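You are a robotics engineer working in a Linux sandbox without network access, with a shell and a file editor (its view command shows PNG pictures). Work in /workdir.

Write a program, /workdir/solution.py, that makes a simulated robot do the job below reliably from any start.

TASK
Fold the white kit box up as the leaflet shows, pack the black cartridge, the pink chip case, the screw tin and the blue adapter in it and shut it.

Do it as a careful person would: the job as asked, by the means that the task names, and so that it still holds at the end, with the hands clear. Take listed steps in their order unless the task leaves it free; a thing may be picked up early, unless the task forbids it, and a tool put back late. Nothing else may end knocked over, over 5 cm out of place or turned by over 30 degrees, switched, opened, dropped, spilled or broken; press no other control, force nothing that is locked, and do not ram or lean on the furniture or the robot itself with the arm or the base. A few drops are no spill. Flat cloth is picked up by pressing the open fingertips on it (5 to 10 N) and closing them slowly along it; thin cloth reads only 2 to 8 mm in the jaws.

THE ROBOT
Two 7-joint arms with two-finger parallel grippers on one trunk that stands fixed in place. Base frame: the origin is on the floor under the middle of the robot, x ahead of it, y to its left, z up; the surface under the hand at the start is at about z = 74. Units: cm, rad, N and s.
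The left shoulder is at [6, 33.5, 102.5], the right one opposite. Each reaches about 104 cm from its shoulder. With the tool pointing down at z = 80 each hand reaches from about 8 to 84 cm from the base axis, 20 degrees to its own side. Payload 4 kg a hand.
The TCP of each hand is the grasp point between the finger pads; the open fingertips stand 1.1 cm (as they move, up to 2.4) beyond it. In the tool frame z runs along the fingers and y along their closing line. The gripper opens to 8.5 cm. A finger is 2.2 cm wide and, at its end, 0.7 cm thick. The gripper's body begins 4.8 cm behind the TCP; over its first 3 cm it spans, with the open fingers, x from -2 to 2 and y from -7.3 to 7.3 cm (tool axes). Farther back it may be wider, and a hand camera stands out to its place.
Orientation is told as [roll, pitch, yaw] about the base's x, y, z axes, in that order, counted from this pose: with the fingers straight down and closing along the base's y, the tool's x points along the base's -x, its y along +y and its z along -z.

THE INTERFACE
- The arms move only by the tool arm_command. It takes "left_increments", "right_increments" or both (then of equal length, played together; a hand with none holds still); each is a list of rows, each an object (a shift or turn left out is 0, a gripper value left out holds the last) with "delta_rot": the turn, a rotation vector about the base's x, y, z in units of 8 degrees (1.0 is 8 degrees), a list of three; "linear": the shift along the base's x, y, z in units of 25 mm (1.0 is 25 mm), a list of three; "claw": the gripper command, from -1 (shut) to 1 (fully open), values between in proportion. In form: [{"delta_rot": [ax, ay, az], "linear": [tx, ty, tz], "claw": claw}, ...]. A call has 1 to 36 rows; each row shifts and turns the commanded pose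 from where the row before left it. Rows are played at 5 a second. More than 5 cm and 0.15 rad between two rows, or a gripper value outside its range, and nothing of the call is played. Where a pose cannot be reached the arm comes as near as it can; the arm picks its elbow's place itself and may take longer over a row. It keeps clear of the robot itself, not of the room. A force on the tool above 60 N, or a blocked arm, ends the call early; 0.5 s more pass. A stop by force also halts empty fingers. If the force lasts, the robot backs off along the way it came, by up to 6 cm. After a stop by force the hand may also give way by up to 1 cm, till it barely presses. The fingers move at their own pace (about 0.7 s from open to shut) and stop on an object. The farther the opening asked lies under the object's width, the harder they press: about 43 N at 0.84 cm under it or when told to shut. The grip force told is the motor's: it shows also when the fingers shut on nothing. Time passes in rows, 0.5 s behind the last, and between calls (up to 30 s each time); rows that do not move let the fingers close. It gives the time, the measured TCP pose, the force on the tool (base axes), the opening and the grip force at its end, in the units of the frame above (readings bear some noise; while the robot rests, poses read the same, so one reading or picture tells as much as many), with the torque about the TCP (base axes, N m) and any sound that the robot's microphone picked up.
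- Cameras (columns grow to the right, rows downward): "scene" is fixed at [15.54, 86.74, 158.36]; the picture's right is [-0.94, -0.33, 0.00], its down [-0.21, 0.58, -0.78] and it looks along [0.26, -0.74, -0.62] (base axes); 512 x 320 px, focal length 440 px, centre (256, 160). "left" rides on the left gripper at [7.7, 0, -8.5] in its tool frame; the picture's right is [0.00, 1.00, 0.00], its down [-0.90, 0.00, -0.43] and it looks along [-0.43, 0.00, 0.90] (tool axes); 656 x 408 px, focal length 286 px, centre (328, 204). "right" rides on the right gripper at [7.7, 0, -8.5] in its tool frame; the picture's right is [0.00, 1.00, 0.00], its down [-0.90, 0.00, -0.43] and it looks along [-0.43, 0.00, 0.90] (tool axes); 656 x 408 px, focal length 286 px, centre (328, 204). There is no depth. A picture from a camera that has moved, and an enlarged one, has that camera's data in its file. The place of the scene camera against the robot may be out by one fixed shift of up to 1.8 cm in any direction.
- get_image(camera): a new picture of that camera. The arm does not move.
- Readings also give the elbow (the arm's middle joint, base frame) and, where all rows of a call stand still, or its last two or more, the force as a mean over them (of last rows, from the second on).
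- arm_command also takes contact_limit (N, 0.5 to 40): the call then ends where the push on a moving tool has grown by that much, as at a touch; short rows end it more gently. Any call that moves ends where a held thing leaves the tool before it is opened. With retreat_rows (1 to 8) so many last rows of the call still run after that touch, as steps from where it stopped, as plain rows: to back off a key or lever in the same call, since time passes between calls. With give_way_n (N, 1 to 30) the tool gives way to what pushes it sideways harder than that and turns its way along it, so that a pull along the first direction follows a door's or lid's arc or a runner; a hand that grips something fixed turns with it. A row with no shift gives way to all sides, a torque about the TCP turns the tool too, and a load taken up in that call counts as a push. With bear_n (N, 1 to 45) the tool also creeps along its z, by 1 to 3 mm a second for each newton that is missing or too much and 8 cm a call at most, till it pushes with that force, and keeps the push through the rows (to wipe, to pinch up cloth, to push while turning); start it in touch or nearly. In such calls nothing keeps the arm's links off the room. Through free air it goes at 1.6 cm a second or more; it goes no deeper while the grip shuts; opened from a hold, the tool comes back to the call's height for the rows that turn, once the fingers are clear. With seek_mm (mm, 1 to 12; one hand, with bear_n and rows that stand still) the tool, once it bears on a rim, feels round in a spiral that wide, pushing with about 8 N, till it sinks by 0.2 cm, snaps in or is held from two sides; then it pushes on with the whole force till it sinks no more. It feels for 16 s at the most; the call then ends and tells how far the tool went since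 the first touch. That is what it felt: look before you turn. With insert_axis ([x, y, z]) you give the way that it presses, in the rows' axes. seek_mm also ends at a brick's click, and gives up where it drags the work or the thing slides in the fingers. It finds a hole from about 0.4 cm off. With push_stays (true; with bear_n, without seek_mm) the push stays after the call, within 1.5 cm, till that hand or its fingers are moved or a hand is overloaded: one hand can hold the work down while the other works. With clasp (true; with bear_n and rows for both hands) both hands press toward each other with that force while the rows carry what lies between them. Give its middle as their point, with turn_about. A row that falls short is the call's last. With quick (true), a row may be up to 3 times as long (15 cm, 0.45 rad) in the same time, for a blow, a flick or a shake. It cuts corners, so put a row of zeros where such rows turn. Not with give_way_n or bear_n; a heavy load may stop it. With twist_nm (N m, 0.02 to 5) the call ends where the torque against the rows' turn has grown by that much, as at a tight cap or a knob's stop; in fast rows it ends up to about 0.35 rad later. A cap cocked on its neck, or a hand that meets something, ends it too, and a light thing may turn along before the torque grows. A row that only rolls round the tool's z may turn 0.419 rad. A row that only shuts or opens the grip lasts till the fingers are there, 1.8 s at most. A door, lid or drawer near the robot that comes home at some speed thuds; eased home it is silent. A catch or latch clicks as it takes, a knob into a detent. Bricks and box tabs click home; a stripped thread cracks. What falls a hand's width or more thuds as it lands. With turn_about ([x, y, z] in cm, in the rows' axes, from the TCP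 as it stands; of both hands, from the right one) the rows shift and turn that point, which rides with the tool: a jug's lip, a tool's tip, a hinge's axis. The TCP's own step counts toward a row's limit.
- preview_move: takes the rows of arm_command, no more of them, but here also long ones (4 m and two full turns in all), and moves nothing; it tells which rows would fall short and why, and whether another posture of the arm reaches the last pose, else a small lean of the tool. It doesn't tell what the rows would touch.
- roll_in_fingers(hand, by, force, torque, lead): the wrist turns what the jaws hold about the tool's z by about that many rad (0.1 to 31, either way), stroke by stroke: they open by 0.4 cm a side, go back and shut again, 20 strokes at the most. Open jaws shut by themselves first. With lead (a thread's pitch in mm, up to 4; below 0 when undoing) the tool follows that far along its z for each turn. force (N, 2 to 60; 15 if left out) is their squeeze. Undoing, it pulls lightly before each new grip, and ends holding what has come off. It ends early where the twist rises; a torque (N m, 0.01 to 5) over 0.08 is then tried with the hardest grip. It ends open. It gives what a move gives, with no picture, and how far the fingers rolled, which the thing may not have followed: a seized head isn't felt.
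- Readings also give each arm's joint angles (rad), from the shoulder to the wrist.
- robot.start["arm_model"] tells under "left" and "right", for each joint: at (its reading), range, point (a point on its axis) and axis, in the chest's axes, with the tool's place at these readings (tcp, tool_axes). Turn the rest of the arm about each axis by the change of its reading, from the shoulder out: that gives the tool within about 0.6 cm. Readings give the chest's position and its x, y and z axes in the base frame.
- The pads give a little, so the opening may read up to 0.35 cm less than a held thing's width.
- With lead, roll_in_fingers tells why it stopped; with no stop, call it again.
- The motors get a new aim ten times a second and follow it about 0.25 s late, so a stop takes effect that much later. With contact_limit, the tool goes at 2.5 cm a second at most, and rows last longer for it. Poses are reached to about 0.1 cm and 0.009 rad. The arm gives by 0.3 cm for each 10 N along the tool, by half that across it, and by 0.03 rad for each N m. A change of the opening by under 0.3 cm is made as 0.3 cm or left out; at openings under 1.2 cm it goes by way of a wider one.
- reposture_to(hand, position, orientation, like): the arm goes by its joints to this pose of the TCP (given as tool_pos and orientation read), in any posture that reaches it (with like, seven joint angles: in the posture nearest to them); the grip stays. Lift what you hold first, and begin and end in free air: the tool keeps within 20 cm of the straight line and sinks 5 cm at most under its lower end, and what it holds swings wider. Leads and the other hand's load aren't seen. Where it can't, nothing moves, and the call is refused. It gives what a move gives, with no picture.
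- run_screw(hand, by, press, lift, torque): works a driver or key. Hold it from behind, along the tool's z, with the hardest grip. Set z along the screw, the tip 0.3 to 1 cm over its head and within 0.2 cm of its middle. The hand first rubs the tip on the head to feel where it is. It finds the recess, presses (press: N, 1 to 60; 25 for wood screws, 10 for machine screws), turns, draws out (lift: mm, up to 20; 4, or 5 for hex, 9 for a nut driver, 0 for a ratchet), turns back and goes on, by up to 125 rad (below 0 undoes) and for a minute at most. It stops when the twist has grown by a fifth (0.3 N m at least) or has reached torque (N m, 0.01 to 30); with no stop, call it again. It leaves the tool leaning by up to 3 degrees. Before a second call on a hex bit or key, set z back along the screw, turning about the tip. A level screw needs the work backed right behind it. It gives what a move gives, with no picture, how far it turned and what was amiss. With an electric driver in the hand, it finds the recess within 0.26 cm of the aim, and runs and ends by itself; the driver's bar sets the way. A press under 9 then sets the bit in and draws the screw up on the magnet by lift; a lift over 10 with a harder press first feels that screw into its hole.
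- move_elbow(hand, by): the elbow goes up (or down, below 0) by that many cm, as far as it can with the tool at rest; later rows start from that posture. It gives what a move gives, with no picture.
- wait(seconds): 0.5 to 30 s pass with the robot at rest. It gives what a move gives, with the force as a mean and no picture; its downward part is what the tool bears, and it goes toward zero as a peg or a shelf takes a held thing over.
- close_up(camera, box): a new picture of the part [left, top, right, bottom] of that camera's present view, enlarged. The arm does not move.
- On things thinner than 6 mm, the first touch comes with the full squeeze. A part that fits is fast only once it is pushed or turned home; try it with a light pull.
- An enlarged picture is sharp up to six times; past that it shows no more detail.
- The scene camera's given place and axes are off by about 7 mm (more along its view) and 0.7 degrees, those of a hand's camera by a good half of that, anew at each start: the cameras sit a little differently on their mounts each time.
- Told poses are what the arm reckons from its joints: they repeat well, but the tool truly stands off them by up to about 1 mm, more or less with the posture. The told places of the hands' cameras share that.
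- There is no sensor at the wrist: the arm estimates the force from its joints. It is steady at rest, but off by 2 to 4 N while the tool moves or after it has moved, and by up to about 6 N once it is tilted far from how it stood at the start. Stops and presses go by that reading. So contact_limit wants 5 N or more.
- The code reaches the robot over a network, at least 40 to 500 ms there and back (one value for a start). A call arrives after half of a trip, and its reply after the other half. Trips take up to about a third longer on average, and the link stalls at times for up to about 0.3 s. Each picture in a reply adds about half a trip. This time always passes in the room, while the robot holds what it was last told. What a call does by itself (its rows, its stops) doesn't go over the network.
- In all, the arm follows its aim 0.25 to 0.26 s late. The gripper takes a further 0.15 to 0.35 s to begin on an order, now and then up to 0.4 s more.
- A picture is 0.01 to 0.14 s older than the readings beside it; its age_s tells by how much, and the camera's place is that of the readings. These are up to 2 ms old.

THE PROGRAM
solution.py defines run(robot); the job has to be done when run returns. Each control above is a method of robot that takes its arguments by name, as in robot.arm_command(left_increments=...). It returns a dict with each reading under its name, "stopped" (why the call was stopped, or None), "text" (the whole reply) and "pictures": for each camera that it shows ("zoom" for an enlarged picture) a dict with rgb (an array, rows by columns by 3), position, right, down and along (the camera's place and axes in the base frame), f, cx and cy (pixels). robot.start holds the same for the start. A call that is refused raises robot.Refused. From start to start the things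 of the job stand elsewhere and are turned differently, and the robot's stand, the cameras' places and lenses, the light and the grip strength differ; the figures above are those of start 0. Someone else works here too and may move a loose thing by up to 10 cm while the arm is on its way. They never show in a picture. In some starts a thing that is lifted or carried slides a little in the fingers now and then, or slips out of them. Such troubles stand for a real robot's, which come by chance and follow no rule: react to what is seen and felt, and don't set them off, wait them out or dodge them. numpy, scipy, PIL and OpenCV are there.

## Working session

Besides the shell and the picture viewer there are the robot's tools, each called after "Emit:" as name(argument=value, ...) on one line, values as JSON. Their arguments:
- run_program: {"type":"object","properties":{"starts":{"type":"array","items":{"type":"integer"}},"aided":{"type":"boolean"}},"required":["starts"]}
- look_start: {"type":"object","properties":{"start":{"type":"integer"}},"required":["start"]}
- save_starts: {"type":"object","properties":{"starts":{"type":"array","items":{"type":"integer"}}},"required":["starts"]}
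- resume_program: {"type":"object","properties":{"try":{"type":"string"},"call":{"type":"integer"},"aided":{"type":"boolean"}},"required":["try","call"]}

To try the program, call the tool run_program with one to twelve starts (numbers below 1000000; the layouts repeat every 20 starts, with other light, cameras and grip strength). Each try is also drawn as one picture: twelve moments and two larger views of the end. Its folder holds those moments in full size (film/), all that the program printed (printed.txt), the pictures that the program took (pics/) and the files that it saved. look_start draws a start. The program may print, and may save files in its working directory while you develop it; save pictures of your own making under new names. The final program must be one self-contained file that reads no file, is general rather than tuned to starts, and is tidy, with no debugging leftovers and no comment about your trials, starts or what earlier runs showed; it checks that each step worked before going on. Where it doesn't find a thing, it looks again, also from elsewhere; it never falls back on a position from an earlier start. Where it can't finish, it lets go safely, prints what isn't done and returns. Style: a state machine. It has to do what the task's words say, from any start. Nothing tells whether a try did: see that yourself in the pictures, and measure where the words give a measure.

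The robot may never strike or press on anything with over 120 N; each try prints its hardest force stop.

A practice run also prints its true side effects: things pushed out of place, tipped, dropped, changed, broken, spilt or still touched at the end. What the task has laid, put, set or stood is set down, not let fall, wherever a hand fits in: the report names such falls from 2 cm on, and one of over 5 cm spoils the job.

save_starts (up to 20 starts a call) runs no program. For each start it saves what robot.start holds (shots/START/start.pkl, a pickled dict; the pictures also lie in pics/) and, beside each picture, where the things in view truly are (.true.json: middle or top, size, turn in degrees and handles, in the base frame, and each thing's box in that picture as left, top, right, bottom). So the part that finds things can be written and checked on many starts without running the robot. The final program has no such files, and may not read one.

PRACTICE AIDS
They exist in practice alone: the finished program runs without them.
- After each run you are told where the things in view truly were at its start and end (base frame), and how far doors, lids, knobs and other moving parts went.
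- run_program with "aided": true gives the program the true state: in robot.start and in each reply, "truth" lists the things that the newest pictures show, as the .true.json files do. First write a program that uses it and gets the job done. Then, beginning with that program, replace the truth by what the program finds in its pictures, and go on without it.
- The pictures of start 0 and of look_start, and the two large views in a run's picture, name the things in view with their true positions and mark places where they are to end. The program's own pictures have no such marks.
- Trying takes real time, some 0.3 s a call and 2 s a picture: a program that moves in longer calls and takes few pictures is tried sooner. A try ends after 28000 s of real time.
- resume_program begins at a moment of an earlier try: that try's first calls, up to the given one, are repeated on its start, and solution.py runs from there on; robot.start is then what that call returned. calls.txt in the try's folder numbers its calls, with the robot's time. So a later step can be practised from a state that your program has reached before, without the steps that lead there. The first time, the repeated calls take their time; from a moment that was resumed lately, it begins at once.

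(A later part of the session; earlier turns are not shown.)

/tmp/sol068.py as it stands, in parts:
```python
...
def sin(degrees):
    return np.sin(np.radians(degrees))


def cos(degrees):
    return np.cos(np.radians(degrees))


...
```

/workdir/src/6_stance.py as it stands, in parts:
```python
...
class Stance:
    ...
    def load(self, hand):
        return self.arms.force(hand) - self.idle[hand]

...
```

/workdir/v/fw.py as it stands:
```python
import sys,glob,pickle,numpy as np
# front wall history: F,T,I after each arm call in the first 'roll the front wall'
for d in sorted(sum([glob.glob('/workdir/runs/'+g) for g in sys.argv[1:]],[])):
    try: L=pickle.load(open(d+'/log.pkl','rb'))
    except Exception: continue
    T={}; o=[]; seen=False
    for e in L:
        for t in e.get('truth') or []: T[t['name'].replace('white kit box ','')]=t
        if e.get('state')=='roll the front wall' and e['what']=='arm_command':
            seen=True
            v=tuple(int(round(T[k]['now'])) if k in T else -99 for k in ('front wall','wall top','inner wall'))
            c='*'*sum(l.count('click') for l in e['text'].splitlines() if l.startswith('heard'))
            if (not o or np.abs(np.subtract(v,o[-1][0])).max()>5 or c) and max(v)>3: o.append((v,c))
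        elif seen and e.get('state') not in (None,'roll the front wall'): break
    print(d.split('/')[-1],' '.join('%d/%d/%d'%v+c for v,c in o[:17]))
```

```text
truly, at the start (base frame, cm): white kit box middle [44.4, 4.5, 74.1], turned -88.0 degrees; black cartridge middle [71.3, 33.9, 74.9], turned 173.0 degrees; white kit box inside top [44.6, 4.5, 74.3], turned -88.0 degrees; pink chip case middle [64.7, 25.0, 75.0], turned -37.0 degrees; screw tin middle [61.4, -12.4, 75.0], turned -100.0 degrees; blue adapter middle [40.3, -19.2, 74.8], turned -72.0 degrees; white kit box left side middle [44.1, 15.3, 74.1], turned to 0.0 degrees (shut 90.0, open 0.0); white kit box left back ear middle [53.6, 15.6, 74.1], turned to 0.0 degrees (shut 90.0, open 0.0); white kit box left front ear middle [34.3, 15.0, 74.1], turned to -0.0 degrees (shut 90.0, open 0.0); white kit box left lid wing middle [63.0, 15.0, 74.1], turned to 0.0 degrees (shut 90.0, open 0.0); white kit box right side middle [44.8, -6.3, 74.1], turned to 0.0 degrees (shut 90.0, open 0.0); white kit box back wall middle [54.0, 4.9, 74.1], turned to -0.0 degrees (shut 90.0, open 0.0); white kit box right front ear middle [35.0, -6.6, 74.1], turned to -0.0 degrees (shut 90.0, open 0.0); white kit box right back ear middle [54.3, -5.9, 74.1], turned to 0.0 degrees (shut 90.0, open 0.0); fire button middle [37.5, -29.5, 75.4], turned -90.0 degrees; joystick cover middle [49.5, -33.0, 76.3], turned -88.0 degrees
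truly, at the end (base frame, cm): white kit box inside top [39.2, 2.5, 74.3], turned -67.0 degrees; white kit box wall top middle [32.5, -0.3, 78.5], turned to 86.8 degrees (shut 90.0, open 0.0); white kit box front wall middle [32.2, -0.4, 76.3], turned to 89.3 degrees (shut 90.0, open 0.0); white kit box inner wall middle [32.8, -0.2, 76.4], turned to 92.2 degrees (shut 90.0, open 0.0); white kit box lid flap middle [33.1, 0.0, 76.3], turned to 88.1 degrees (shut 90.0, open 0.0); white kit box lid middle [39.5, 2.6, 78.2], turned to 92.1 degrees (shut 90.0, open 0.0); white kit box back wall middle [45.9, 5.3, 76.3], turned to 89.9 degrees (shut 90.0, open 0.0); white kit box left lid wing middle [36.2, 10.0, 76.6], turned to 94.6 degrees (shut 90.0, open 0.0); white kit box right lid wing middle [42.4, -4.9, 76.6], turned to 95.2 degrees (shut 90.0, open 0.0); white kit box left side middle [35.7, 10.4, 76.3], turned to 89.3 degrees (shut 90.0, open 0.0); white kit box right side middle [42.4, -5.6, 76.3], turned to 89.3 degrees (shut 90.0, open 0.0); leaflet middle [86.4, 3.8, 87.3], turned -96.0 degrees; fire button middle [37.5, -29.5, 75.4], turned -90.0 degrees; joystick cover middle [49.5, -33.0, 76.3], turned -88.0 degrees
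truly, parts that move: white kit box left side turns from 90 (shut) to 0 (open) degrees: 0 at the start, 0 to 146.6 on the way, 89.3 at the end; white kit box left back ear turns from 90 (shut) to 0 (open) degrees: 0 at the start, -27.9 to 145.4 on the way, 89.5 at the end; white kit box left front ear turns from 90 (shut) to 0 (open) degrees: -0 at the start, -27.9 to 146.1 on the way, 89.5 at the end; white kit box left lid wing turns from 90 (shut) to 0 (open) degrees: 0 at the start, 0 to 167.1 on the way, 94.6 at the end; white kit box right side turns from 90 (shut) to 0 (open) degrees: 0 at the start, 0 to 146.6 on the way, 89.3 at the end; white kit box back wall turns from 90 (shut) to 0 (open) degrees: -0 at the start, -0.1 to 90.7 on the way, 89.9 at the end; white kit box right front ear turns from 90 (shut) to 0 (open) degrees: -0 at the start, -27.9 to 145.2 on the way, 89.5 at the end; white kit box right back ear turns from 90 (shut) to 0 (open) degrees: 0 at the start, -27.9 to 143.1 on the way, 89.5 at the end
pack a part: a move was stopped (stopped in row 5 (right hand): the held thing left the tool; the commanded pose is now the measured one)
The box is folded, packed and shut.
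calls 385 clock 754.9

start 67: the program ran to its end; ended at 810 s after 386 calls; force stops 0; side effects: none; picture: runs/071_start67/film.png
truly, at the start (base frame, cm): white kit box middle [53.7, -4.5, 74.1], turned -90.0 degrees; black cartridge middle [60.9, 31.5, 74.9], turned 87.0 degrees; white kit box inside top [53.9, -4.5, 74.3], turned -90.0 degrees; pink chip case middle [83.2, 9.2, 75.0], turned -11.0 degrees; screw tin middle [58.4, -27.1, 75.0], turned -31.0 degrees; blue adapter middle [44.6, -25.2, 74.8], turned -136.0 degrees; joystick cover middle [59.5, -43.0, 76.3], turned -88.0 degrees; fire button middle [47.5, -39.5, 75.4], turned -90.0 degrees; white kit box left side middle [53.8, 6.3, 74.1], turned to 0.0 degrees (shut 90.0, open 0.0); fire button middle [47.5, -45.9, 75.4], turned -90.0 degrees; white kit box left front ear middle [44.0, 6.3, 74.1], turned to -0.0 degrees (shut 90.0, open 0.0); white kit box left back ear middle [63.3, 6.2, 74.1], turned to 0.0 degrees (shut 90.0, open 0.0); white kit box right side middle [53.7, -15.3, 74.1], turned to 0.0 degrees (shut 90.0, open 0.0); white kit box right back ear middle [63.2, -15.4, 74.1], turned to 0.0 degrees (shut 90.0, open 0.0); joystick ball middle [45.5, -52.5, 75.6], turned -90.0 degrees; white kit box right front ear middle [43.9, -15.3, 74.1], turned to -0.0 degrees (shut 90.0, open 0.0)
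truly, at the end (base frame, cm): white kit box middle [49.0, 16.4, 74.1], turned -156.0 degrees; white kit box inside top [49.1, 16.3, 74.3], turned -156.0 degrees; white kit box wall top middle [46.1, 22.9, 78.5], turned to 84.9 degrees (shut 90.0, open 0.0); white kit box inner wall middle [46.3, 22.5, 76.4], turned to 94.2 degrees (shut 90.0, open 0.0); white kit box front wall middle [46.0, 23.2, 76.3], turned to 89.3 degrees (shut 90.0, open 0.0); white kit box lid flap middle [46.4, 22.2, 76.2], turned to 87.9 degrees (shut 90.0, open 0.0); white kit box lid middle [49.2, 15.9, 78.2], turned to 92.3 degrees (shut 90.0, open 0.0); white kit box back wall middle [52.0, 9.6, 76.3], turned to 89.9 degrees (shut 90.0, open 0.0); white kit box right lid wing middle [41.7, 12.8, 76.6], turned to 92.6 degrees (shut 90.0, open 0.0); white kit box right side middle [41.1, 12.9, 76.3], turned to 89.3 degrees (shut 90.0, open 0.0); white kit box left lid wing middle [56.5, 19.4, 76.6], turned to 94.6 degrees (shut 90.0, open 0.0); white kit box left side middle [57.0, 19.9, 76.3], turned to 89.3 degrees (shut 90.0, open 0.0); nylon spacer middle [66.1, 46.7, 74.7], turned -90.0 degrees
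truly, parts that move: white kit box left side turns from 90 (shut) to 0 (open) degrees: 0 at the start, 0 to 144.5 on the way, 89.3 at the end; white kit box left front ear turns from 90 (shut) to 0 (open) degrees: -0 at the start, -23.4 to 146.5 on the way, 89.5 at the end; white kit box left back ear turns from 90 (shut) to 0 (open) degrees: 0 at the start, -23.4 to 146 on the way, 89.5 at the end; white kit box right side turns from 90 (shut) to 0 (open) degrees: 0 at the start, 0 to 144.9 on the way, 89.3 at the end; white kit box right back ear turns from 90 (shut) to 0 (open) degrees: 0 at the start, -24.3 to 146.8 on the way, 89.5 at the end; white kit box right front ear turns from 90 (shut) to 0 (open) degrees: -0 at the start, -24.4 to 142.9 on the way, 89.5 at the end; white kit box inner wall turns from 90 (shut) to 0 (open) degrees: 0 at the start, -0.3 to 108.2 on the way, 94.2 at the end; white kit box wall top turns from 90 (shut) to 0 (open) degrees: -0 at the start, -0 to 98.4 on the way, 84.9 at the end
The box is folded, packed and shut.
calls 386 clock 809.3

start 68: the program ran to its end; ended at 878 s after 360 calls; force stops 0; side effects: none; picture: runs/071_start68/film.png
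truly, at the start (base frame, cm): white kit box middle [53.7, -8.6, 74.1], turned -110.0 degrees; black cartridge middle [52.4, 17.5, 74.9], turned -164.0 degrees; white kit box inside top [53.8, -8.6, 74.3], turned -110.0 degrees; pink chip case middle [72.5, 21.5, 75.0], turned -19.0 degrees; screw tin middle [62.7, -30.8, 75.0], turned -146.0 degrees; blue adapter middle [46.8, -35.5, 74.8], turned 154.0 degrees; fire button middle [47.5, -44.5, 75.4], turned -90.0 degrees; white kit box left front ear middle [48.2, 5.0, 74.1], turned to -0.0 degrees (shut 90.0, open 0.0); white kit box right side middle [49.9, -18.7, 74.1], turned to 0.0 degrees (shut 90.0, open 0.0); white kit box right front ear middle [40.7, -15.3, 74.1], turned to -0.0 degrees (shut 90.0, open 0.0); white kit box right back ear middle [58.8, -22.0, 74.1], turned to 0.0 degrees (shut 90.0, open 0.0); fire button middle [47.5, -50.9, 75.4], turned -90.0 degrees; joystick cover middle [59.5, -48.0, 76.3], turned -88.0 degrees; white kit box inner wall middle [40.0, -3.5, 74.1], turned to 0.0 degrees (shut 90.0, open 0.0); white kit box wall top middle [42.3, -4.4, 74.1], turned to -0.0 degrees (shut 90.0, open 0.0); white kit box left side middle [57.4, 1.6, 74.1], turned to 0.0 degrees (shut 90.0, open 0.0)
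truly, at the end (base frame, cm): white kit box inside top [47.0, -17.1, 74.3], turned -21.0 degrees; white kit box wall top middle [44.4, -23.9, 78.5], turned to 86.1 degrees (shut 90.0, open 0.0); white kit box inner wall middle [44.5, -23.6, 76.4], turned to 92.9 degrees (shut 90.0, open 0.0); white kit box front wall middle [44.3, -24.3, 76.3], turned to 89.3 degrees (shut 90.0, open 0.0); white kit box lid middle [47.1, -16.8, 78.2], turned to 92.3 degrees (shut 90.0, open 0.0); white kit box lid flap middle [44.7, -23.3, 76.2], turned to 87.9 degrees (shut 90.0, open 0.0); white kit box back wall middle [49.6, -10.4, 76.3], turned to 89.8 degrees (shut 90.0, open 0.0); white kit box left lid wing middle [39.5, -14.2, 76.6], turned to 95.6 degrees (shut 90.0, open 0.0); white kit box right lid wing middle [54.5, -19.9, 76.6], turned to 96.2 degrees (shut 90.0, open 0.0); white kit box left side middle [38.8, -14.2, 76.3], turned to 89.3 degrees (shut 90.0, open 0.0); white kit box right side middle [55.0, -20.4, 76.3], turned to 89.3 degrees (shut 90.0, open 0.0); fire button middle [47.5, -44.5, 75.4], turned -90.0 degrees; fire button middle [47.5, -50.9, 75.4], turned -90.0 degrees; joystick cover middle [59.5, -48.0, 76.3], turned -88.0 degrees; joystick ball middle [45.5, -57.5, 75.6], turned -90.0 degrees
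truly, parts that move: white kit box left front ear turns from 90 (shut) to 0 (open) degrees: -0 at the start, -19.9 to 147.4 on the way, 89.5 at the end; white kit box right side turns from 90 (shut) to 0 (open) degrees: 0 at the start, 0 to 145.1 on the way, 89.3 at the end; white kit box right front ear turns from 90 (shut) to 0 (open) degrees: -0 at the start, -25 to 145.3 on the way, 89.5 at the end; white kit box right back ear turns from 90 (shut) to 0 (open) degrees: 0 at the start, -25 to 143.6 on the way, 89.5 at the end; white kit box inner wall turns from 90 (shut) to 0 (open) degrees: 0 at the start, -0.1 to 108.4 on the way, 92.9 at the end; white kit box wall top turns from 90 (shut) to 0 (open) degrees: -0 at the start, -0 to 98.5 on the way, 86.1 at the end; white kit box left side turns from 90 (shut) to 0 (open) degrees: 0 at the start, 0 to 143.3 on the way, 89.3 at the end; white kit box front wall turns from 90 (shut) to 0 (open) degrees: -0 at the start, -0.1 to 90.7 on the way, 89.3 at the end
The box is folded, packed and shut.
calls 360 clock 876.4

start 70: the program ran to its end; ended at 761 s after 374 calls; force stops 0; side effects: none; picture: runs/071_start70/film.png
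truly, at the start (base frame, cm): white kit box middle [44.5, -4.0, 74.1], turned -126.0 degrees; black cartridge middle [50.5, 24.6, 74.9], turned -168.0 degrees; white kit box inside top [44.6, -4.1, 74.3], turned -126.0 degrees; pink chip case middle [64.0, 11.8, 75.0], turned -135.0 degrees; screw tin middle [37.0, -34.5, 75.0], turned 103.0 degrees; blue adapter middle [43.1, -26.4, 74.8], turned 90.0 degrees; white kit box right lid wing middle [54.0, -23.1, 74.1], turned to 0.0 degrees (shut 90.0, open 0.0); white kit box right back ear middle [45.8, -18.3, 74.1], turned to 0.0 degrees (shut 90.0, open 0.0); white kit box lid middle [59.5, -15.0, 74.1], turned to 0.0 degrees (shut 90.0, open 0.0); white kit box back wall middle [52.2, -9.6, 74.1], turned to -0.0 degrees (shut 90.0, open 0.0); white kit box right side middle [38.1, -12.7, 74.1], turned to 0.0 degrees (shut 90.0, open 0.0); white kit box left front ear middle [42.9, 10.5, 74.1], turned to -0.0 degrees (shut 90.0, open 0.0); white kit box lid flap middle [66.5, -20.0, 74.1], turned to 0.0 degrees (shut 90.0, open 0.0); white kit box left side middle [50.9, 4.8, 74.1], turned to 0.0 degrees (shut 90.0, open 0.0); joystick cover middle [44.5, -48.0, 76.3], turned -88.0 degrees; white kit box left lid wing middle [65.5, -7.2, 74.1], turned to 0.0 degrees (shut 90.0, open 0.0)
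truly, at the end (base frame, cm): white kit box inside top [37.9, -1.3, 74.3], turned -113.0 degrees; white kit box wall top middle [31.3, 1.6, 78.5], turned to 87.4 degrees (shut 90.0, open 0.0); white kit box front wall middle [31.0, 1.7, 76.3], turned to 89.3 degrees (shut 90.0, open 0.0); white kit box inner wall middle [31.6, 1.4, 76.4], turned to 91.7 degrees (shut 90.0, open 0.0); white kit box lid flap middle [32.0, 1.3, 76.2], turned to 87.0 degrees (shut 90.0, open 0.0); white kit box lid middle [38.3, -1.5, 78.2], turned to 93.0 degrees (shut 90.0, open 0.0); white kit box back wall middle [44.6, -4.2, 76.3], turned to 89.1 degrees (shut 90.0, open 0.0); white kit box left lid wing middle [41.3, 6.0, 76.6], turned to 95.3 degrees (shut 90.0, open 0.0); white kit box right lid wing middle [34.9, -8.8, 76.6], turned to 95.0 degrees (shut 90.0, open 0.0); white kit box left side middle [41.2, 6.7, 76.3], turned to 89.3 degrees (shut 90.0, open 0.0); white kit box right side middle [34.3, -9.2, 76.3], turned to 89.3 degrees (shut 90.0, open 0.0); leaflet middle [83.7, -14.0, 87.3], turned -91.0 degrees
truly, parts that move: white kit box right lid wing turns from 90 (shut) to 0 (open) degrees: 0 at the start, 0 to 167.5 on the way, 95 at the end; white kit box right back ear turns from 90 (shut) to 0 (open) degrees: 0 at the start, -21.4 to 142.4 on the way, 89.5 at the end; white kit box lid turns from 90 (shut) to 0 (open) degrees: 0 at the start, -0.4 to 93 on the way, 93 at the end; white kit box back wall turns from 90 (shut) to 0 (open) degrees: -0 at the start, -0.1 to 90.6 on the way, 89.1 at the end; white kit box right side turns from 90 (shut) to 0 (open) degrees: 0 at the start, 0 to 143.8 on the way, 89.3 at the end; white kit box left front ear turns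 from 90 (shut) to 0 (open) degrees: -0 at the start, -19.6 to 150.3 on the way, 89.5 at the end; white kit box lid flap turns from 90 (shut) to 0 (open) degrees: 0 at the start, 0 to 104.7 on the way, 87 at the end; white kit box left side turns from 90 (shut) to 0 (open) degrees: 0 at the start, 0 to 143.1 on the way, 89.3 at the end
pack a part: a move was stopped (stopped in row 7 (left hand): the held thing left the tool; the commanded pose is now the measured one)
The box is folded, packed and shut.
calls 374 clock 761.0

start 71: the program ran to its end; ended at 716 s after 378 calls; force stops 0; side effects: none; picture: runs/071_start71/film.png
truly, at the start (base frame, cm): white kit box middle [41.9, -1.6, 74.1], turned -90.0 degrees; black cartridge middle [61.0, 20.5, 74.9], turned -152.0 degrees; white kit box inside top [42.0, -1.6, 74.3], turned -90.0 degrees; pink chip case middle [37.5, 18.4, 75.0], turned 159.0 degrees; screw tin middle [25.6, -18.6, 75.0], turned 112.0 degrees; blue adapter middle [39.5, -20.8, 74.8], turned 168.0 degrees; white kit box left back ear middle [51.4, 9.1, 74.1], turned to 0.0 degrees (shut 90.0, open 0.0); white kit box right back ear middle [51.3, -12.5, 74.1], turned to 0.0 degrees (shut 90.0, open 0.0); white kit box left lid wing middle [60.8, 8.1, 74.1], turned to 0.0 degrees (shut 90.0, open 0.0); white kit box left side middle [41.9, 9.2, 74.1], turned to 0.0 degrees (shut 90.0, open 0.0); white kit box right side middle [41.8, -12.5, 74.1], turned to 0.0 degrees (shut 90.0, open 0.0); white kit box right lid wing middle [60.7, -11.6, 74.1], turned to 0.0 degrees (shut 90.0, open 0.0); joystick cover middle [44.5, -38.0, 76.3], turned -88.0 degrees; white kit box back wall middle [51.4, -1.7, 74.1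], turned to -0.0 degrees (shut 90.0, open 0.0); white kit box lid middle [60.5, -1.8, 74.1], turned to 0.0 degrees (shut 90.0, open 0.0); white kit box left front ear middle [32.2, 9.2, 74.1], turned to -0.0 degrees (shut 90.0, open 0.0)
truly, at the end (base frame, cm): white kit box inside top [36.6, -1.7, 74.3], turned -111.0 degrees; white kit box wall top middle [29.8, 1.0, 78.5], turned to 86.3 degrees (shut 90.0, open 0.0); white kit box front wall middle [29.5, 1.1, 76.3], turned to 89.3 degrees (shut 90.0, open 0.0); white kit box inner wall middle [30.2, 0.8, 76.4], turned to 92.7 degrees (shut 90.0, open 0.0); white kit box lid flap middle [30.6, 0.7, 76.2], turned to 86.8 degrees (shut 90.0, open 0.0); white kit box lid middle [37.0, -1.8, 78.2], turned to 93.1 degrees (shut 90.0, open 0.0); white kit box back wall middle [43.4, -4.3, 76.3], turned to 88.9 degrees (shut 90.0, open 0.0); white kit box right lid wing middle [33.9, -9.2, 76.6], turned to 95.3 degrees (shut 90.0, open 0.0); white kit box left lid wing middle [39.7, 5.8, 76.6], turned to 95.1 degrees (shut 90.0, open 0.0); white kit box right side middle [33.3, -9.7, 76.3], turned to 89.3 degrees (shut 90.0, open 0.0); white kit box left side middle [39.6, 6.5, 76.3], turned to 89.3 degrees (shut 90.0, open 0.0); leaflet middle [82.9, -0.8, 87.3], turned -91.0 degrees; joystick cover middle [44.5, -38.0, 76.3], turned -88.0 degrees; fire button middle [32.5, -34.5, 75.4], turned -90.0 degrees; fire button middle [32.5, -40.9, 75.4], turned -90.0 degrees
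truly, parts that move: white kit box left back ear turns from 90 (shut) to 0 (open) degrees: 0 at the start, -25.7 to 145.9 on the way, 89.4 at the end; white kit box right back ear turns from 90 (shut) to 0 (open) degrees: 0 at the start, -27.1 to 150.5 on the way, 89.4 at the end; white kit box left lid wing turns from 90 (shut) to 0 (open) degrees: 0 at the start, 0 to 167.9 on the way, 95.1 at the end; white kit box left side turns from 90 (shut) to 0 (open) degrees: 0 at the start, 0 to 145.3 on the way, 89.3 at the end; white kit box right side turns from 90 (shut) to 0 (open) degrees: 0 at the start, -0.1 to 145.9 on the way, 89.3 at the end; white kit box right lid wing turns from 90 (shut) to 0 (open) degrees: 0 at the start, 0 to 168.6 on the way, 95.3 at the end; white kit box back wall turns from 90 (shut) to 0 (open) degrees: -0 at the start, -0.1 to 90.6 on the way, 88.9 at the end; white kit box lid turns from 90 (shut) to 0 (open) degrees: 0 at the start, 0 to 93.1 on the way, 93.1 at the end
The box is folded, packed and shut.
calls 378 clock 715.7

start 75: the program ran to its end; ended at 782 s after 365 calls; force stops 0; side effects: none; picture: runs/071_start75/film.png
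truly, at the start (base frame, cm): white kit box middle [41.4, -2.5, 74.1], turned -65.0 degrees; black cartridge middle [56.7, 21.7, 74.9], turned 87.0 degrees; white kit box inside top [41.6, -2.5, 74.3], turned -65.0 degrees; pink chip case middle [45.4, 21.3, 75.0], turned 178.0 degrees; screw tin middle [41.1, -25.1, 75.0], turned -144.0 degrees; blue adapter middle [57.4, -20.8, 74.8], turned -18.0 degrees; white kit box left lid wing middle [54.5, 14.3, 74.1], turned to 0.0 degrees (shut 90.0, open 0.0); white kit box left back ear middle [45.5, 11.2, 74.1], turned to 0.0 degrees (shut 90.0, open 0.0); white kit box lid middle [58.3, 5.2, 74.1], turned to 0.0 degrees (shut 90.0, open 0.0); white kit box right side middle [45.9, -12.4, 74.1], turned to 0.0 degrees (shut 90.0, open 0.0); white kit box back wall middle [50.1, 1.5, 74.1], turned to -0.0 degrees (shut 90.0, open 0.0); white kit box right front ear middle [37.0, -16.4, 74.1], turned to -0.0 degrees (shut 90.0, open 0.0); white kit box lid flap middle [66.2, 8.8, 74.1], turned to 0.0 degrees (shut 90.0, open 0.0); white kit box left side middle [36.9, 7.3, 74.1], turned to 0.0 degrees (shut 90.0, open 0.0); white kit box right back ear middle [54.6, -8.4, 74.1], turned to 0.0 degrees (shut 90.0, open 0.0); white kit box front wall middle [32.7, -6.5, 74.1], turned to -0.0 degrees (shut 90.0, open 0.0)
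truly, at the end (base frame, cm): white kit box inside top [40.8, 1.3, 74.3], turned -66.0 degrees; white kit box wall top middle [34.2, -1.7, 78.5], turned to 87.1 degrees (shut 90.0, open 0.0); white kit box front wall middle [33.9, -1.8, 76.3], turned to 89.3 degrees (shut 90.0, open 0.0); white kit box inner wall middle [34.5, -1.5, 76.4], turned to 91.9 degrees (shut 90.0, open 0.0); white kit box lid flap middle [34.9, -1.4, 76.3], turned to 85.8 degrees (shut 90.0, open 0.0); white kit box lid middle [41.3, 1.5, 78.2], turned to 93.9 degrees (shut 90.0, open 0.0); white kit box back wall middle [47.5, 4.3, 76.3], turned to 88.0 degrees (shut 90.0, open 0.0); white kit box left lid wing middle [37.8, 8.7, 76.6], turned to 96.6 degrees (shut 90.0, open 0.0); white kit box right lid wing middle [44.3, -5.9, 76.6], turned to 96.5 degrees (shut 90.0, open 0.0); white kit box left side middle [37.1, 9.1, 76.3], turned to 89.4 degrees (shut 90.0, open 0.0); white kit box right side middle [44.2, -6.7, 76.3], turned to 89.4 degrees (shut 90.0, open 0.0); leaflet middle [90.8, -9.8, 87.3], turned -87.0 degrees
truly, parts that move: white kit box left lid wing turns from 90 (shut) to 0 (open) degrees: 0 at the start, 0 to 169.9 on the way, 96.6 at the end; white kit box left back ear turns from 90 (shut) to 0 (open) degrees: 0 at the start, -27.9 to 145.6 on the way, 89.4 at the end; white kit box lid turns from 90 (shut) to 0 (open) degrees: 0 at the start, -0.1 to 93.9 on the way, 93.9 at the end; white kit box right side turns from 90 (shut) to 0 (open) degrees: 0 at the start, 0 to 144.3 on the way, 89.4 at the end; white kit box back wall turns from 90 (shut) to 0 (open) degrees: -0 at the start, -0.2 to 90.6 on the way, 88 at the end; white kit box right front ear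 turns from 90 (shut) to 0 (open) degrees: -0 at the start, -22.9 to 147.9 on the way, 89.5 at the end; white kit box lid flap turns from 90 (shut) to 0 (open) degrees: 0 at the start, 0 to 103 on the way, 85.8 at the end; white kit box left side turns from 90 (shut) to 0 (open) degrees: 0 at the start, -0.1 to 146.7 on the way, 89.4 at the end
The box is folded, packed and shut.
calls 365 clock 781.3

start 76: the program ran to its end; ended at 822 s after 350 calls; force stops 0; side effects: none; picture: runs/071_start76/film.png
truly, at the start (base frame, cm): white kit box middle [48.2, -5.9, 74.1], turned -106.0 degrees; black cartridge middle [34.2, 12.6, 74.9], turned 40.0 degrees; white kit box inside top [48.3, -6.0, 74.3], turned -106.0 degrees; pink chip case middle [53.1, 27.0, 75.0], turned 174.0 degrees; screw tin middle [42.8, -27.0, 75.0], turned -26.0 degrees; blue adapter middle [58.9, -31.3, 74.8], turned 12.0 degrees; white kit box right back ear middle [54.3, -19.0, 74.1], turned to 0.0 degrees (shut 90.0, open 0.0); white kit box right side middle [45.1, -16.3, 74.1], turned to 0.0 degrees (shut 90.0, open 0.0); white kit box left side middle [51.2, 4.5, 74.1], turned to 0.0 degrees (shut 90.0, open 0.0); white kit box left front ear middle [41.8, 7.2, 74.1], turned to -0.0 degrees (shut 90.0, open 0.0); joystick cover middle [49.5, -43.0, 76.3], turned -88.0 degrees; white kit box right lid wing middle [63.5, -20.7, 74.1], turned to 0.0 degrees (shut 90.0, open 0.0); white kit box left back ear middle [60.3, 1.8, 74.1], turned to 0.0 degrees (shut 90.0, open 0.0); fire button middle [37.5, -39.5, 75.4], turned -90.0 degrees; white kit box right front ear middle [35.7, -13.5, 74.1], turned to -0.0 degrees (shut 90.0, open 0.0); white kit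 box back wall middle [57.4, -8.6, 74.1], turned to -0.0 degrees (shut 90.0, open 0.0)
truly, at the end (base frame, cm): white kit box inside top [41.9, -0.3, 74.3], turned -64.0 degrees; white kit box wall top middle [35.3, -3.5, 78.5], turned to 86.0 degrees (shut 90.0, open 0.0); white kit box front wall middle [35.0, -3.6, 76.3], turned to 89.3 degrees (shut 90.0, open 0.0); white kit box inner wall middle [35.7, -3.3, 76.4], turned to 93.0 degrees (shut 90.0, open 0.0); white kit box lid flap middle [36.0, -3.1, 76.2], turned to 86.9 degrees (shut 90.0, open 0.0); white kit box lid middle [42.3, -0.2, 78.2], turned to 93.1 degrees (shut 90.0, open 0.0); white kit box back wall middle [48.5, 2.8, 76.3], turned to 89.1 degrees (shut 90.0, open 0.0); white kit box left lid wing middle [38.6, 7.0, 76.6], turned to 96.3 degrees (shut 90.0, open 0.0); white kit box right lid wing middle [45.5, -7.5, 76.6], turned to 96.6 degrees (shut 90.0, open 0.0); white kit box left side middle [38.0, 7.4, 76.3], turned to 89.4 degrees (shut 90.0, open 0.0); white kit box right side middle [45.5, -8.2, 76.3], turned to 89.4 degrees (shut 90.0, open 0.0); leaflet middle [88.2, 5.8, 87.3], turned -90.0 degrees
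truly, parts that move: white kit box right back ear turns from 90 (shut) to 0 (open) degrees: 0 at the start, -27.9 to 144.4 on the way, 89.5 at the end; white kit box right side turns from 90 (shut) to 0 (open) degrees: 0 at the start, 0 to 146.7 on the way, 89.4 at the end; white kit box left side turns from 90 (shut) to 0 (open) degrees: 0 at the start, 0 to 145.5 on the way, 89.4 at the end; white kit box left front ear turns from 90 (shut) to 0 (open) degrees: -0 at the start, -26 to 147 on the way, 89.5 at the end; white kit box right lid wing turns from 90 (shut) to 0 (open) degrees: 0 at the start, 0 to 169.9 on the way, 96.6 at the end; white kit box left back ear turns from 90 (shut) to 0 (open) degrees: 0 at the start, -25.9 to 144.2 on the way, 89.5 at the end; white kit box right front ear turns from 90 (shut) to 0 (open) degrees: -0 at the start, -27.9 to 147.7 on the way, 89.5 at the end; white kit box back wall turns from 90 (shut) to 0 (open) degrees: -0 at the start, -0.2 to 90.6 on the way, 89.1 at the end
The box is folded, packed and shut.
calls 350 clock 820.1

start 77: the program ran to its end; ended at 711 s after 349 calls; force stops 0; side effects: none; picture: runs/071_start77/film.png
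truly, at the start (base frame, cm): white kit box middle [44.6, -3.1, 74.2], turned -75.0 degrees; black cartridge middle [54.9, 21.1, 74.9], turned 125.0 degrees; white kit box inside top [44.8, -3.0, 74.3], turned -75.0 degrees; pink chip case middle [64.3, 31.4, 75.0], turned -90.0 degrees; screw tin middle [52.9, -26.7, 75.0], turned -172.0 degrees; blue adapter middle [41.3, -27.3, 74.8], turned -38.0 degrees; white kit box right side middle [47.3, -13.5, 74.2], turned to -0.0 degrees (shut 90.0, open 0.0); white kit box left back ear middle [51.1, 9.8, 74.2], turned to 0.0 degrees (shut 90.0, open 0.0); white kit box left lid wing middle [60.5, 11.2, 74.1], turned to 0.0 degrees (shut 90.0, open 0.0); white kit box right front ear middle [37.9, -16.0, 74.2], turned to -0.0 degrees (shut 90.0, open 0.0); white kit box right back ear middle [56.5, -11.1, 74.2], turned to 0.0 degrees (shut 90.0, open 0.0); white kit box left side middle [41.9, 7.4, 74.2], turned to -0.0 degrees (shut 90.0, open 0.0); joystick cover middle [49.5, -43.0, 76.3], turned -88.0 degrees; fire button middle [37.5, -39.5, 75.4], turned -90.0 degrees; white kit box back wall middle [53.9, -0.7, 74.2], turned to -0.1 degrees (shut 90.0, open 0.0); white kit box lid middle [62.7, 1.6, 74.1], turned to 0.1 degrees (shut 90.0, open 0.0)
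truly, at the end (base frame, cm): white kit box inside top [37.8, -1.1, 74.3], turned -111.0 degrees; white kit box wall top middle [31.0, 1.6, 78.5], turned to 87.4 degrees (shut 90.0, open 0.0); white kit box front wall middle [30.7, 1.7, 76.3], turned to 89.3 degrees (shut 90.0, open 0.0); white kit box inner wall middle [31.3, 1.5, 76.4], turned to 91.7 degrees (shut 90.0, open 0.0); white kit box lid flap middle [31.7, 1.3, 76.2], turned to 86.5 degrees (shut 90.0, open 0.0); white kit box lid middle [38.1, -1.2, 78.2], turned to 93.4 degrees (shut 90.0, open 0.0); white kit box back wall middle [44.5, -3.7, 76.3], turned to 88.8 degrees (shut 90.0, open 0.0); white kit box right lid wing middle [35.0, -8.7, 76.5], turned to 93.5 degrees (shut 90.0, open 0.0); white kit box left lid wing middle [40.9, 6.3, 76.6], turned to 97.1 degrees (shut 90.0, open 0.0); white kit box right side middle [34.4, -9.1, 76.3], turned to 89.4 degrees (shut 90.0, open 0.0); white kit box left side middle [40.8, 7.1, 76.3], turned to 89.4 degrees (shut 90.0, open 0.0); leaflet middle [90.6, 3.6, 87.3], turned -92.0 degrees; joystick cover middle [49.5, -43.0, 76.3], turned -88.0 degrees; fire button middle [37.5, -39.5, 75.4], turned -90.0 degrees
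truly, parts that move: white kit box right side turns from 90 (shut) to 0 (open) degrees: -0 at the start, -0 to 145.8 on the way, 89.4 at the end; white kit box left back ear turns from 90 (shut) to 0 (open) degrees: 0 at the start, -27.9 to 144 on the way, 89.4 at the end; white kit box left lid wing turns from 90 (shut) to 0 (open) degrees: 0 at the start, 0 to 170.9 on the way, 97.1 at the end; white kit box right front ear turns from 90 (shut) to 0 (open) degrees: -0 at the start, -26.8 to 145.7 on the way, 89.5 at the end; white kit box right back ear turns from 90 (shut) to 0 (open) degrees: 0 at the start, -26.8 to 145.7 on the way, 89.4 at the end; white kit box left side turns from 90 (shut) to 0 (open) degrees: -0 at the start, -0 to 146.5 on the way, 89.4 at the end; white kit box back wall turns from 90 (shut) to 0 (open) degrees: -0.1 at the start, -0.1 to 90.6 on the way, 88.8 at the end; white kit box lid turns from 90 (shut) to 0 (open) degrees: 0.1 at the start, -0 to 93.4 on the way, 93.4 at the end
The box is folded, packed and shut.
calls 349 clock 709.9

start 78: the program ran to its end; ended at 885 s after 405 calls; force stops 0; side effects: none; picture: runs/071_start78/film.png
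truly, at the start (base frame, cm): white kit box middle [49.4, -14.6, 74.1], turned -61.0 degrees; black cartridge middle [64.7, 15.4, 74.9], turned -32.0 degrees; white kit box inside top [49.6, -14.5, 74.3], turned -61.0 degrees; pink chip case middle [46.6, 8.3, 75.0], turned -166.0 degrees; screw tin middle [30.8, -29.8, 75.0], turned -123.0 degrees; blue adapter middle [56.8, -34.0, 74.8], turned 90.0 degrees; joystick cover middle [49.5, -48.0, 76.3], turned -88.0 degrees; white kit box right front ear middle [46.0, -28.7, 74.1], turned to -0.0 degrees (shut 90.0, open 0.0); fire button middle [37.5, -44.5, 75.4], turned -90.0 degrees; white kit box right side middle [54.6, -24.1, 74.1], turned to 0.0 degrees (shut 90.0, open 0.0); fire button middle [37.5, -50.9, 75.4], turned -90.0 degrees; white kit box front wall middle [41.0, -19.2, 74.1], turned to -0.0 degrees (shut 90.0, open 0.0); white kit box wall top middle [38.9, -20.4, 74.1], turned to -0.0 degrees (shut 90.0, open 0.0); white kit box inner wall middle [36.7, -21.5, 74.1], turned to 0.0 degrees (shut 90.0, open 0.0); white kit box right back ear middle [63.0, -19.5, 74.1], turned to 0.0 degrees (shut 90.0, open 0.0); joystick ball middle [35.5, -57.5, 75.6], turned -90.0 degrees
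truly, at the end (base frame, cm): white kit box inside top [46.8, -16.0, 74.3], turned -28.0 degrees; white kit box wall top middle [43.4, -22.5, 78.5], turned to 89.7 degrees (shut 90.0, open 0.0); white kit box front wall middle [43.2, -22.8, 76.3], turned to 89.3 degrees (shut 90.0, open 0.0); white kit box inner wall middle [43.5, -22.1, 76.3], turned to 89.3 degrees (shut 90.0, open 0.0); white kit box lid flap middle [43.7, -21.8, 76.2], turned to 87.7 degrees (shut 90.0, open 0.0); white kit box lid middle [46.9, -15.8, 78.2], turned to 92.4 degrees (shut 90.0, open 0.0); white kit box back wall middle [50.2, -9.7, 76.3], turned to 89.9 degrees (shut 90.0, open 0.0); white kit box left lid wing middle [39.7, -12.1, 76.5], turned to 92.8 degrees (shut 90.0, open 0.0); white kit box right side middle [54.3, -20.3, 76.3], turned to 89.3 degrees (shut 90.0, open 0.0); white kit box left side middle [39.0, -12.1, 76.3], turned to 89.3 degrees (shut 90.0, open 0.0); fire button middle [37.5, -44.5, 75.4], turned -90.0 degrees; joystick cover middle [49.5, -48.0, 76.3], turned -88.0 degrees; leaflet middle [87.9, -0.9, 87.3], turned -92.0 degrees
truly, parts that move: white kit box right front ear turns from 90 (shut) to 0 (open) degrees: -0 at the start, -23 to 144.1 on the way, 89.5 at the end; white kit box right side turns from 90 (shut) to 0 (open) degrees: 0 at the start, 0 to 144.4 on the way, 89.3 at the end; white kit box front wall turns from 90 (shut) to 0 (open) degrees: -0 at the start, -0.1 to 90.7 on the way, 89.3 at the end; white kit box wall top turns from 90 (shut) to 0 (open) degrees: -0 at the start, -0 to 98.7 on the way, 89.7 at the end; white kit box inner wall turns from 90 (shut) to 0 (open) degrees: 0 at the start, -0.3 to 104.8 on the way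, 89.3 at the end; white kit box right back ear turns from 90 (shut) to 0 (open) degrees: 0 at the start, -23 to 146.2 on the way, 89.5 at the end; white kit box left front ear turns from 90 (shut) to 0 (open) degrees: -0 at the start, -25.8 to 141.7 on the way, 89.5 at the end; white kit box left side turns from 90 (shut) to 0 (open) degrees: 0 at the start, -0.1 to 145.4 on the way, 89.3 at the end
The box is folded, packed and shut.
calls 405 clock 884.4
```

```bash
cd /workdir; rm -rf /tmp/src071; cp -r src /tmp/src071; cat > v/chk.py <<'E'
"""per run: parts in the box frame at last sight, max force, troubles, BAD estimates"""
import sys,glob,pickle,numpy as np,re
for d in sorted(sum([glob.glob('/workdir/runs/'+g) for g in sys.argv[1:]],[])):
    try: L=pickle.load(open(d+'/log.pkl','rb'))
    except Exception: print(d,'no log'); continue
    T={};P={};fm=0
    for e in L:
        if 'left_force' in e:
            f=max(np.linalg.norm(e['left_force']),np.linalg.norm(e['right_force']))
            if f>fm: fm=f; fs=e.get('state')
        names=[]
        for t in e.get('truth') or []: T[t['name']]=t; names.append(t['name'])
        B=T.get('white kit box inside')
        for n in names:
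            if n in ('black cartridge','pink chip case','screw tin','blue adapter') and B:
                t=T[n]; a=np.radians(B['yaw']+90); q=np.subtract(t['centre'][:2],B['centre'][:2]) if 'centre' in B else np.subtract(t['centre'][:2],B['top'][:2])
                P[n]='%s(%.1f %.1f %.1f%s)'%(n[:3],np.cos(a)*q[0]+np.sin(a)*q[1],-np.sin(a)*q[0]+np.cos(a)*q[1],t['centre'][2]-74,' t%s'%t['tilt'] if t.get('tilt') else '')
    txt=open(d+'/log.txt').read()
    print(d.split('/')[-1],' '.join(P[k] for k in sorted(P)),'F%.0f %s'%(fm,fs[:8]),'q%.2f'%min(map(float,re.findall(r' q(\d\.\d+)',txt))),'BAD',re.findall(r'BAD (\w+ [\d.]+ -?\d+)',txt)[:4],'!',len(re.findall('^!!',txt,re.M)),'oor',txt.count('out of reach'))
E
python3 v/chk.py '068*' '071*'; python3 v/fw.py '071*' | cut -c1-110;  python3 - <<'E'
L=open(f'/workdir/runs/071_start62/log.txt').read().split('\n')
i=[k for k,l in enumerate(L) if l.startswith('!!')][0]
print('----');print('\n'.join(l[:120] for l in L[i-22:i+28] if 'j7' not in l and '~look' not in l))
E
```

```text
068_start61 bla(-2.5 3.2 1.2) blu(-2.9 -3.5 1.1) pin(3.4 -3.4 1.3) scr(3.3 2.9 1.3) F39 roll the q0.60 BAD [] ! 0 oor 0
068_start65 bla(-2.5 2.9 1.2) blu(-3.1 -3.7 1.1) pin(3.6 -3.5 1.3) scr(3.5 3.2 1.3) F47 roll the q0.66 BAD [] ! 1 oor 0
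068_start66 bla(-2.4 3.2 1.2) blu(-3.0 -4.1 1.1) pin(3.4 -3.4 1.3) scr(3.6 2.8 1.3) F42 fold a s q0.52 BAD ['blue 0.47 1'] ! 1 oor 0
068_start69 bla(-2.4 2.9 1.2) blu(-2.4 -4.1 1.1) pin(3.3 -3.7 1.3) scr(3.1 3.2 1.3) F45 roll the q0.56 BAD ['pink 2.02 -2', 'black 0.62 0', 'pink 0.46 -0', 'black 0.51 1'] ! 0 oor 0
068_start72 bla(-2.6 3.2 1.2) blu(-2.6 -3.6 1.1) pin(3.5 -3.2 1.3) scr(3.2 3.0 1.3) F38 roll the q0.70 BAD [] ! 0 oor 0
068_start73 bla(-2.7 3.3 1.2) blu(-2.9 -3.5 1.1) pin(3.3 -3.5 1.3) scr(3.2 3.2 1.3) F40 roll the q0.70 BAD ['pink 0.19 7'] ! 0 oor 0
068_start74 bla(-2.5 3.1 1.2) blu(-2.4 -3.6 1.1) pin(3.2 -3.3 1.3) scr(3.4 2.7 1.3) F42 roll the q0.65 BAD [] ! 4 oor 0
068_start79 bla(-2.6 3.1 1.2) blu(-3.0 -3.6 1.1) pin(2.8 -3.2 1.3) scr(3.3 3.2 1.3) F45 roll the q0.67 BAD [] ! 1 oor 0
071_start60 bla(-2.4 2.8 1.2) blu(-3.1 -3.7 1.1) pin(3.2 -3.4 1.3) scr(3.3 3.1 1.3) F47 roll the q0.72 BAD [] ! 0 oor 0
071_start62 bla(-2.3 2.9 1.2) blu(-2.9 -3.8 1.1) pin(3.2 -3.6 1.3) scr(3.5 3.4 1.3) F46 roll the q0.64 BAD [] ! 1 oor 0
071_start63 bla(-2.6 2.8 1.2) blu(-2.8 -3.4 1.1) pin(3.5 -3.4 1.3) scr(3.0 3.4 1.3) F45 roll the q0.64 BAD [] ! 0 oor 0
071_start64 bla(-2.8 2.8 1.2) blu(-2.7 -3.6 1.1) pin(3.1 -3.5 1.3) scr(3.6 3.1 1.3) F44 roll the q0.62 BAD [] ! 1 oor 0
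071_start67 bla(-2.6 3.1 1.2) blu(-2.4 -3.7 1.1) pin(3.3 -3.7 1.3) scr(3.4 3.1 1.3) F45 roll the q0.67 BAD ['black 0.52 0', 'blue 0.50 0'] ! 0 oor 0
071_start68 bla(-2.7 2.8 1.2) blu(-2.4 -4.0 1.1) pin(3.3 -3.6 1.3) scr(3.7 3.0 1.3) F48 roll the q0.75 BAD [] ! 0 oor 0
071_start70 bla(-2.4 3.1 1.2) blu(-3.0 -3.4 1.1) pin(3.6 -3.4 1.3) scr(3.4 3.3 1.3) F42 roll the q0.72 BAD ['blue 0.47 1', 'screw 0.55 0', 'blue 0.46 1', 'screw 0.55 0'] ! 1 oor 0
071_start71 bla(-2.4 2.9 1.2) blu(-2.7 -3.4 1.1) pin(3.1 -3.6 1.3) scr(3.5 3.3 1.3) F44 roll the q0.61 BAD ['blue 0.47 0', 'blue 0.53 -1', 'blue 0.50 -1', 'screw 0.51 0'] ! 0 oor 0
071_start75 bla(-2.5 2.9 1.2) blu(-2.6 -3.6 1.1) pin(3.3 -3.7 1.3) scr(3.4 3.1 1.3) F43 roll the q0.68 BAD [] ! 0 oor 0
071_start76 bla(-2.4 3.0 1.2) blu(-2.7 -3.6 1.1) pin(3.2 -3.5 1.3) scr(3.3 2.9 1.3) F44 roll the q0.71 BAD [] ! 0 oor 0
071_start77 bla(-2.8 3.1 1.2) blu(-3.2 -3.9 1.1) pin(3.4 -3.6 1.3) scr(3.2 2.8 1.3) F43 roll the q0.64 BAD [] ! 0 oor 0
071_start78 bla(-2.7 2.9 1.2) blu(-2.7 -3.6 1.1) pin(3.1 -3.5 1.3) scr(3.3 2.8 1.3) F38 roll the q0.49 BAD ['pink 0.52 -1', 'black 0.46 2', 'black 0.46 -1', 'screw 0.61 0'] ! 0 oor 0
071_start60 12/12/11 7/22/15 3/31/15 0/10/0 0/36/14 10/64/12 36/69/10 75/74/9 77/91/11 91/99/36 90/98/57 88/95
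071_start62 10/15/14 3/28/15 0/9/0 0/40/14 10/66/13 36/74/10 78/73/8 82/90/8 91/98/35 90/98/57 88/89/73 89/77/
071_start63 12/12/11 8/20/14 4/30/14 0/10/0 0/36/14 11/63/12 38/68/9 79/70/8 81/88/11 91/98/36 90/98/57 88/95/
071_start64 12/13/12 8/20/15 3/31/15 0/10/0 0/38/14 10/65/12 36/70/9 77/73/8 80/90/10 91/99/35 90/98/57 88/94/
071_start67 11/14/13 6/24/15 0/7/0 0/35/17 9/64/16 36/70/13 78/69/12 81/84/14 91/98/32 90/98/57 88/95/64 88/83
071_start68 11/14/12 6/24/15 2/32/15 0/11/0 0/41/14 10/67/13 37/73/9 80/71/8 85/84/10 91/98/32 90/98/56 88/95/
071_start70 10/14/13 5/24/15 1/34/16 0/12/2 0/40/16 12/64/14 40/68/12 84/65/11 88/79/13 91/98/34 90/98/57 88/9
071_start71 12/13/11 6/25/15 0/7/0 0/30/15 8/67/12 33/72/10 74/76/9 75/93/10 91/98/36 90/98/57 88/94/64 88/81/
071_start75 12/14/12 6/24/15 3/31/15 0/10/0 0/38/14 8/68/13 35/73/9 75/74/8 81/74/9 78/91/10 91/99/33 90/98/56
071_start76 10/15/14 5/25/14 2/34/14 0/13/0 0/40/13 8/69/12 35/74/9 78/74/8 81/88/10 91/98/35 90/98/56 88/93/6
071_start77 12/13/11 7/21/14 5/27/14 0/8/0 0/38/14 11/64/12 38/69/9 78/71/9 81/88/10 91/98/36 90/98/57 88/94/6
071_start78 11/13/12 4/28/15 0/9/0 0/38/14 10/66/11 37/70/10 78/71/8 80/89/10 91/99/35 90/98/56 88/95/63 88/87
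----
== fold the flap None #183 t=420
#188 L[30.9 -0.0 5.03|-1 0 -0] R[15.9 -0.0 5.48|-1 -3 0] 
#189 L[30.9 -0.0 1.09|-0 2 3] R[16.0 -0.0 1.41|-0 0 0] 
#190 L[30.9 -0.0 -0.01|-2 2 8] R[16.0 -0.0 0.62|-5 -2 20] 
#193 L[30.5 -0.1 0.01|1 1 2] R[16.0 -0.1 0.62|-8 -2 25] 
#194 L[30.0 -0.0 0.26|11 1 2] R[16.1 -0.1 0.60|-14 -4 27]  fp=3
#195 L[30.3 -0.1 -0.01|1 1 5] R[16.1 -0.1 0.62|-8 -3 24]  fp=1
#196 L[30.1 -0.1 0.02|22 -3 4] R[16.4 0.1 0.60|-16 -4 27] 
#197 L[27.9 0.0 2.43|7 2 4] R[16.5 0.2 0.60|-15 -3 26]  fp=67
#198 L[30.9 -0.0 0.01|-1 2 2] R[16.5 0.2 0.63|-2 -0 20]  fp=33
#199 L[30.2 -0.1 -0.04|0 2 4] R[16.5 0.2 0.63|-2 -0 20] 
#200 L[29.4 -0.1 0.03|16 -2 9] R[16.7 0.2 0.59|-15 -2 26] 
#201 L[27.5 -0.1 2.14|3 1 -0] R[16.8 0.2 0.62|-12 -1 24]  fp=76
#202 L[31.0 -0.1 -0.01|0 1 1] R[16.8 0.2 0.65|4 0 18]  fp=39
#203 L[30.3 -0.1 -0.01|1 0 3] R[16.8 0.2 0.65|4 0 18] 
#204 L[28.8 -0.2 -0.00|11 1 13] R[16.8 0.2 0.61|-13 -1 25]  fp=54
#205 L[27.2 -0.1 2.22|4 2 -1] R[16.8 0.2 0.61|-12 -0 25]  fp=83
#206 L[30.9 -0.2 -0.00|0 1 2] R[16.8 0.2 0.66|6 1 17]  fp=44
!!  the edge of the blank slips off the finger
== survey None #206 t=474
   ~survey #221 25.1s q0.88 box(39.3 1.3 27.8) br=80/81 fp=42/43 sight bl,pi,sc,bl,
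== raise the lid None #221 t=504
#225 L[30.0 -0.1 5.18|-0 1 3] R[-7.8 0.1 9.66|-1 -0 -0] 
#226 L[29.9 -0.1 1.17|-1 1 2] R[-7.8 0.2 5.61|1 1 0] 
#227 R[-7.5 0.2 4.44|-8 -1 24] 
#228 L[26.7 -0.1 0.39|9 1 0]  fp=91
#229 L[25.6 -0.1 6.39|9 1 2]  L=15 fp=68
#232 L[12.9 -0.1 0.94|2 2 1]  B=7 L=70
#233 L[10.2 -0.2 4.45|4 0 -1]  bl=87 br=87 B=59 L=50
#234 L[13.4 -0.2 0.74|-0 0 0]  bl=83 br=83 B=31 L=39
#235 L[8.5 -0.2 3.59|6 0 -1]  bl=90 br=90 B=91 L=35 box(39.5 1.3 0.4 y28 t2)
#237 R[-12.6 0.2 8.09|1 1 0]  B=46
```

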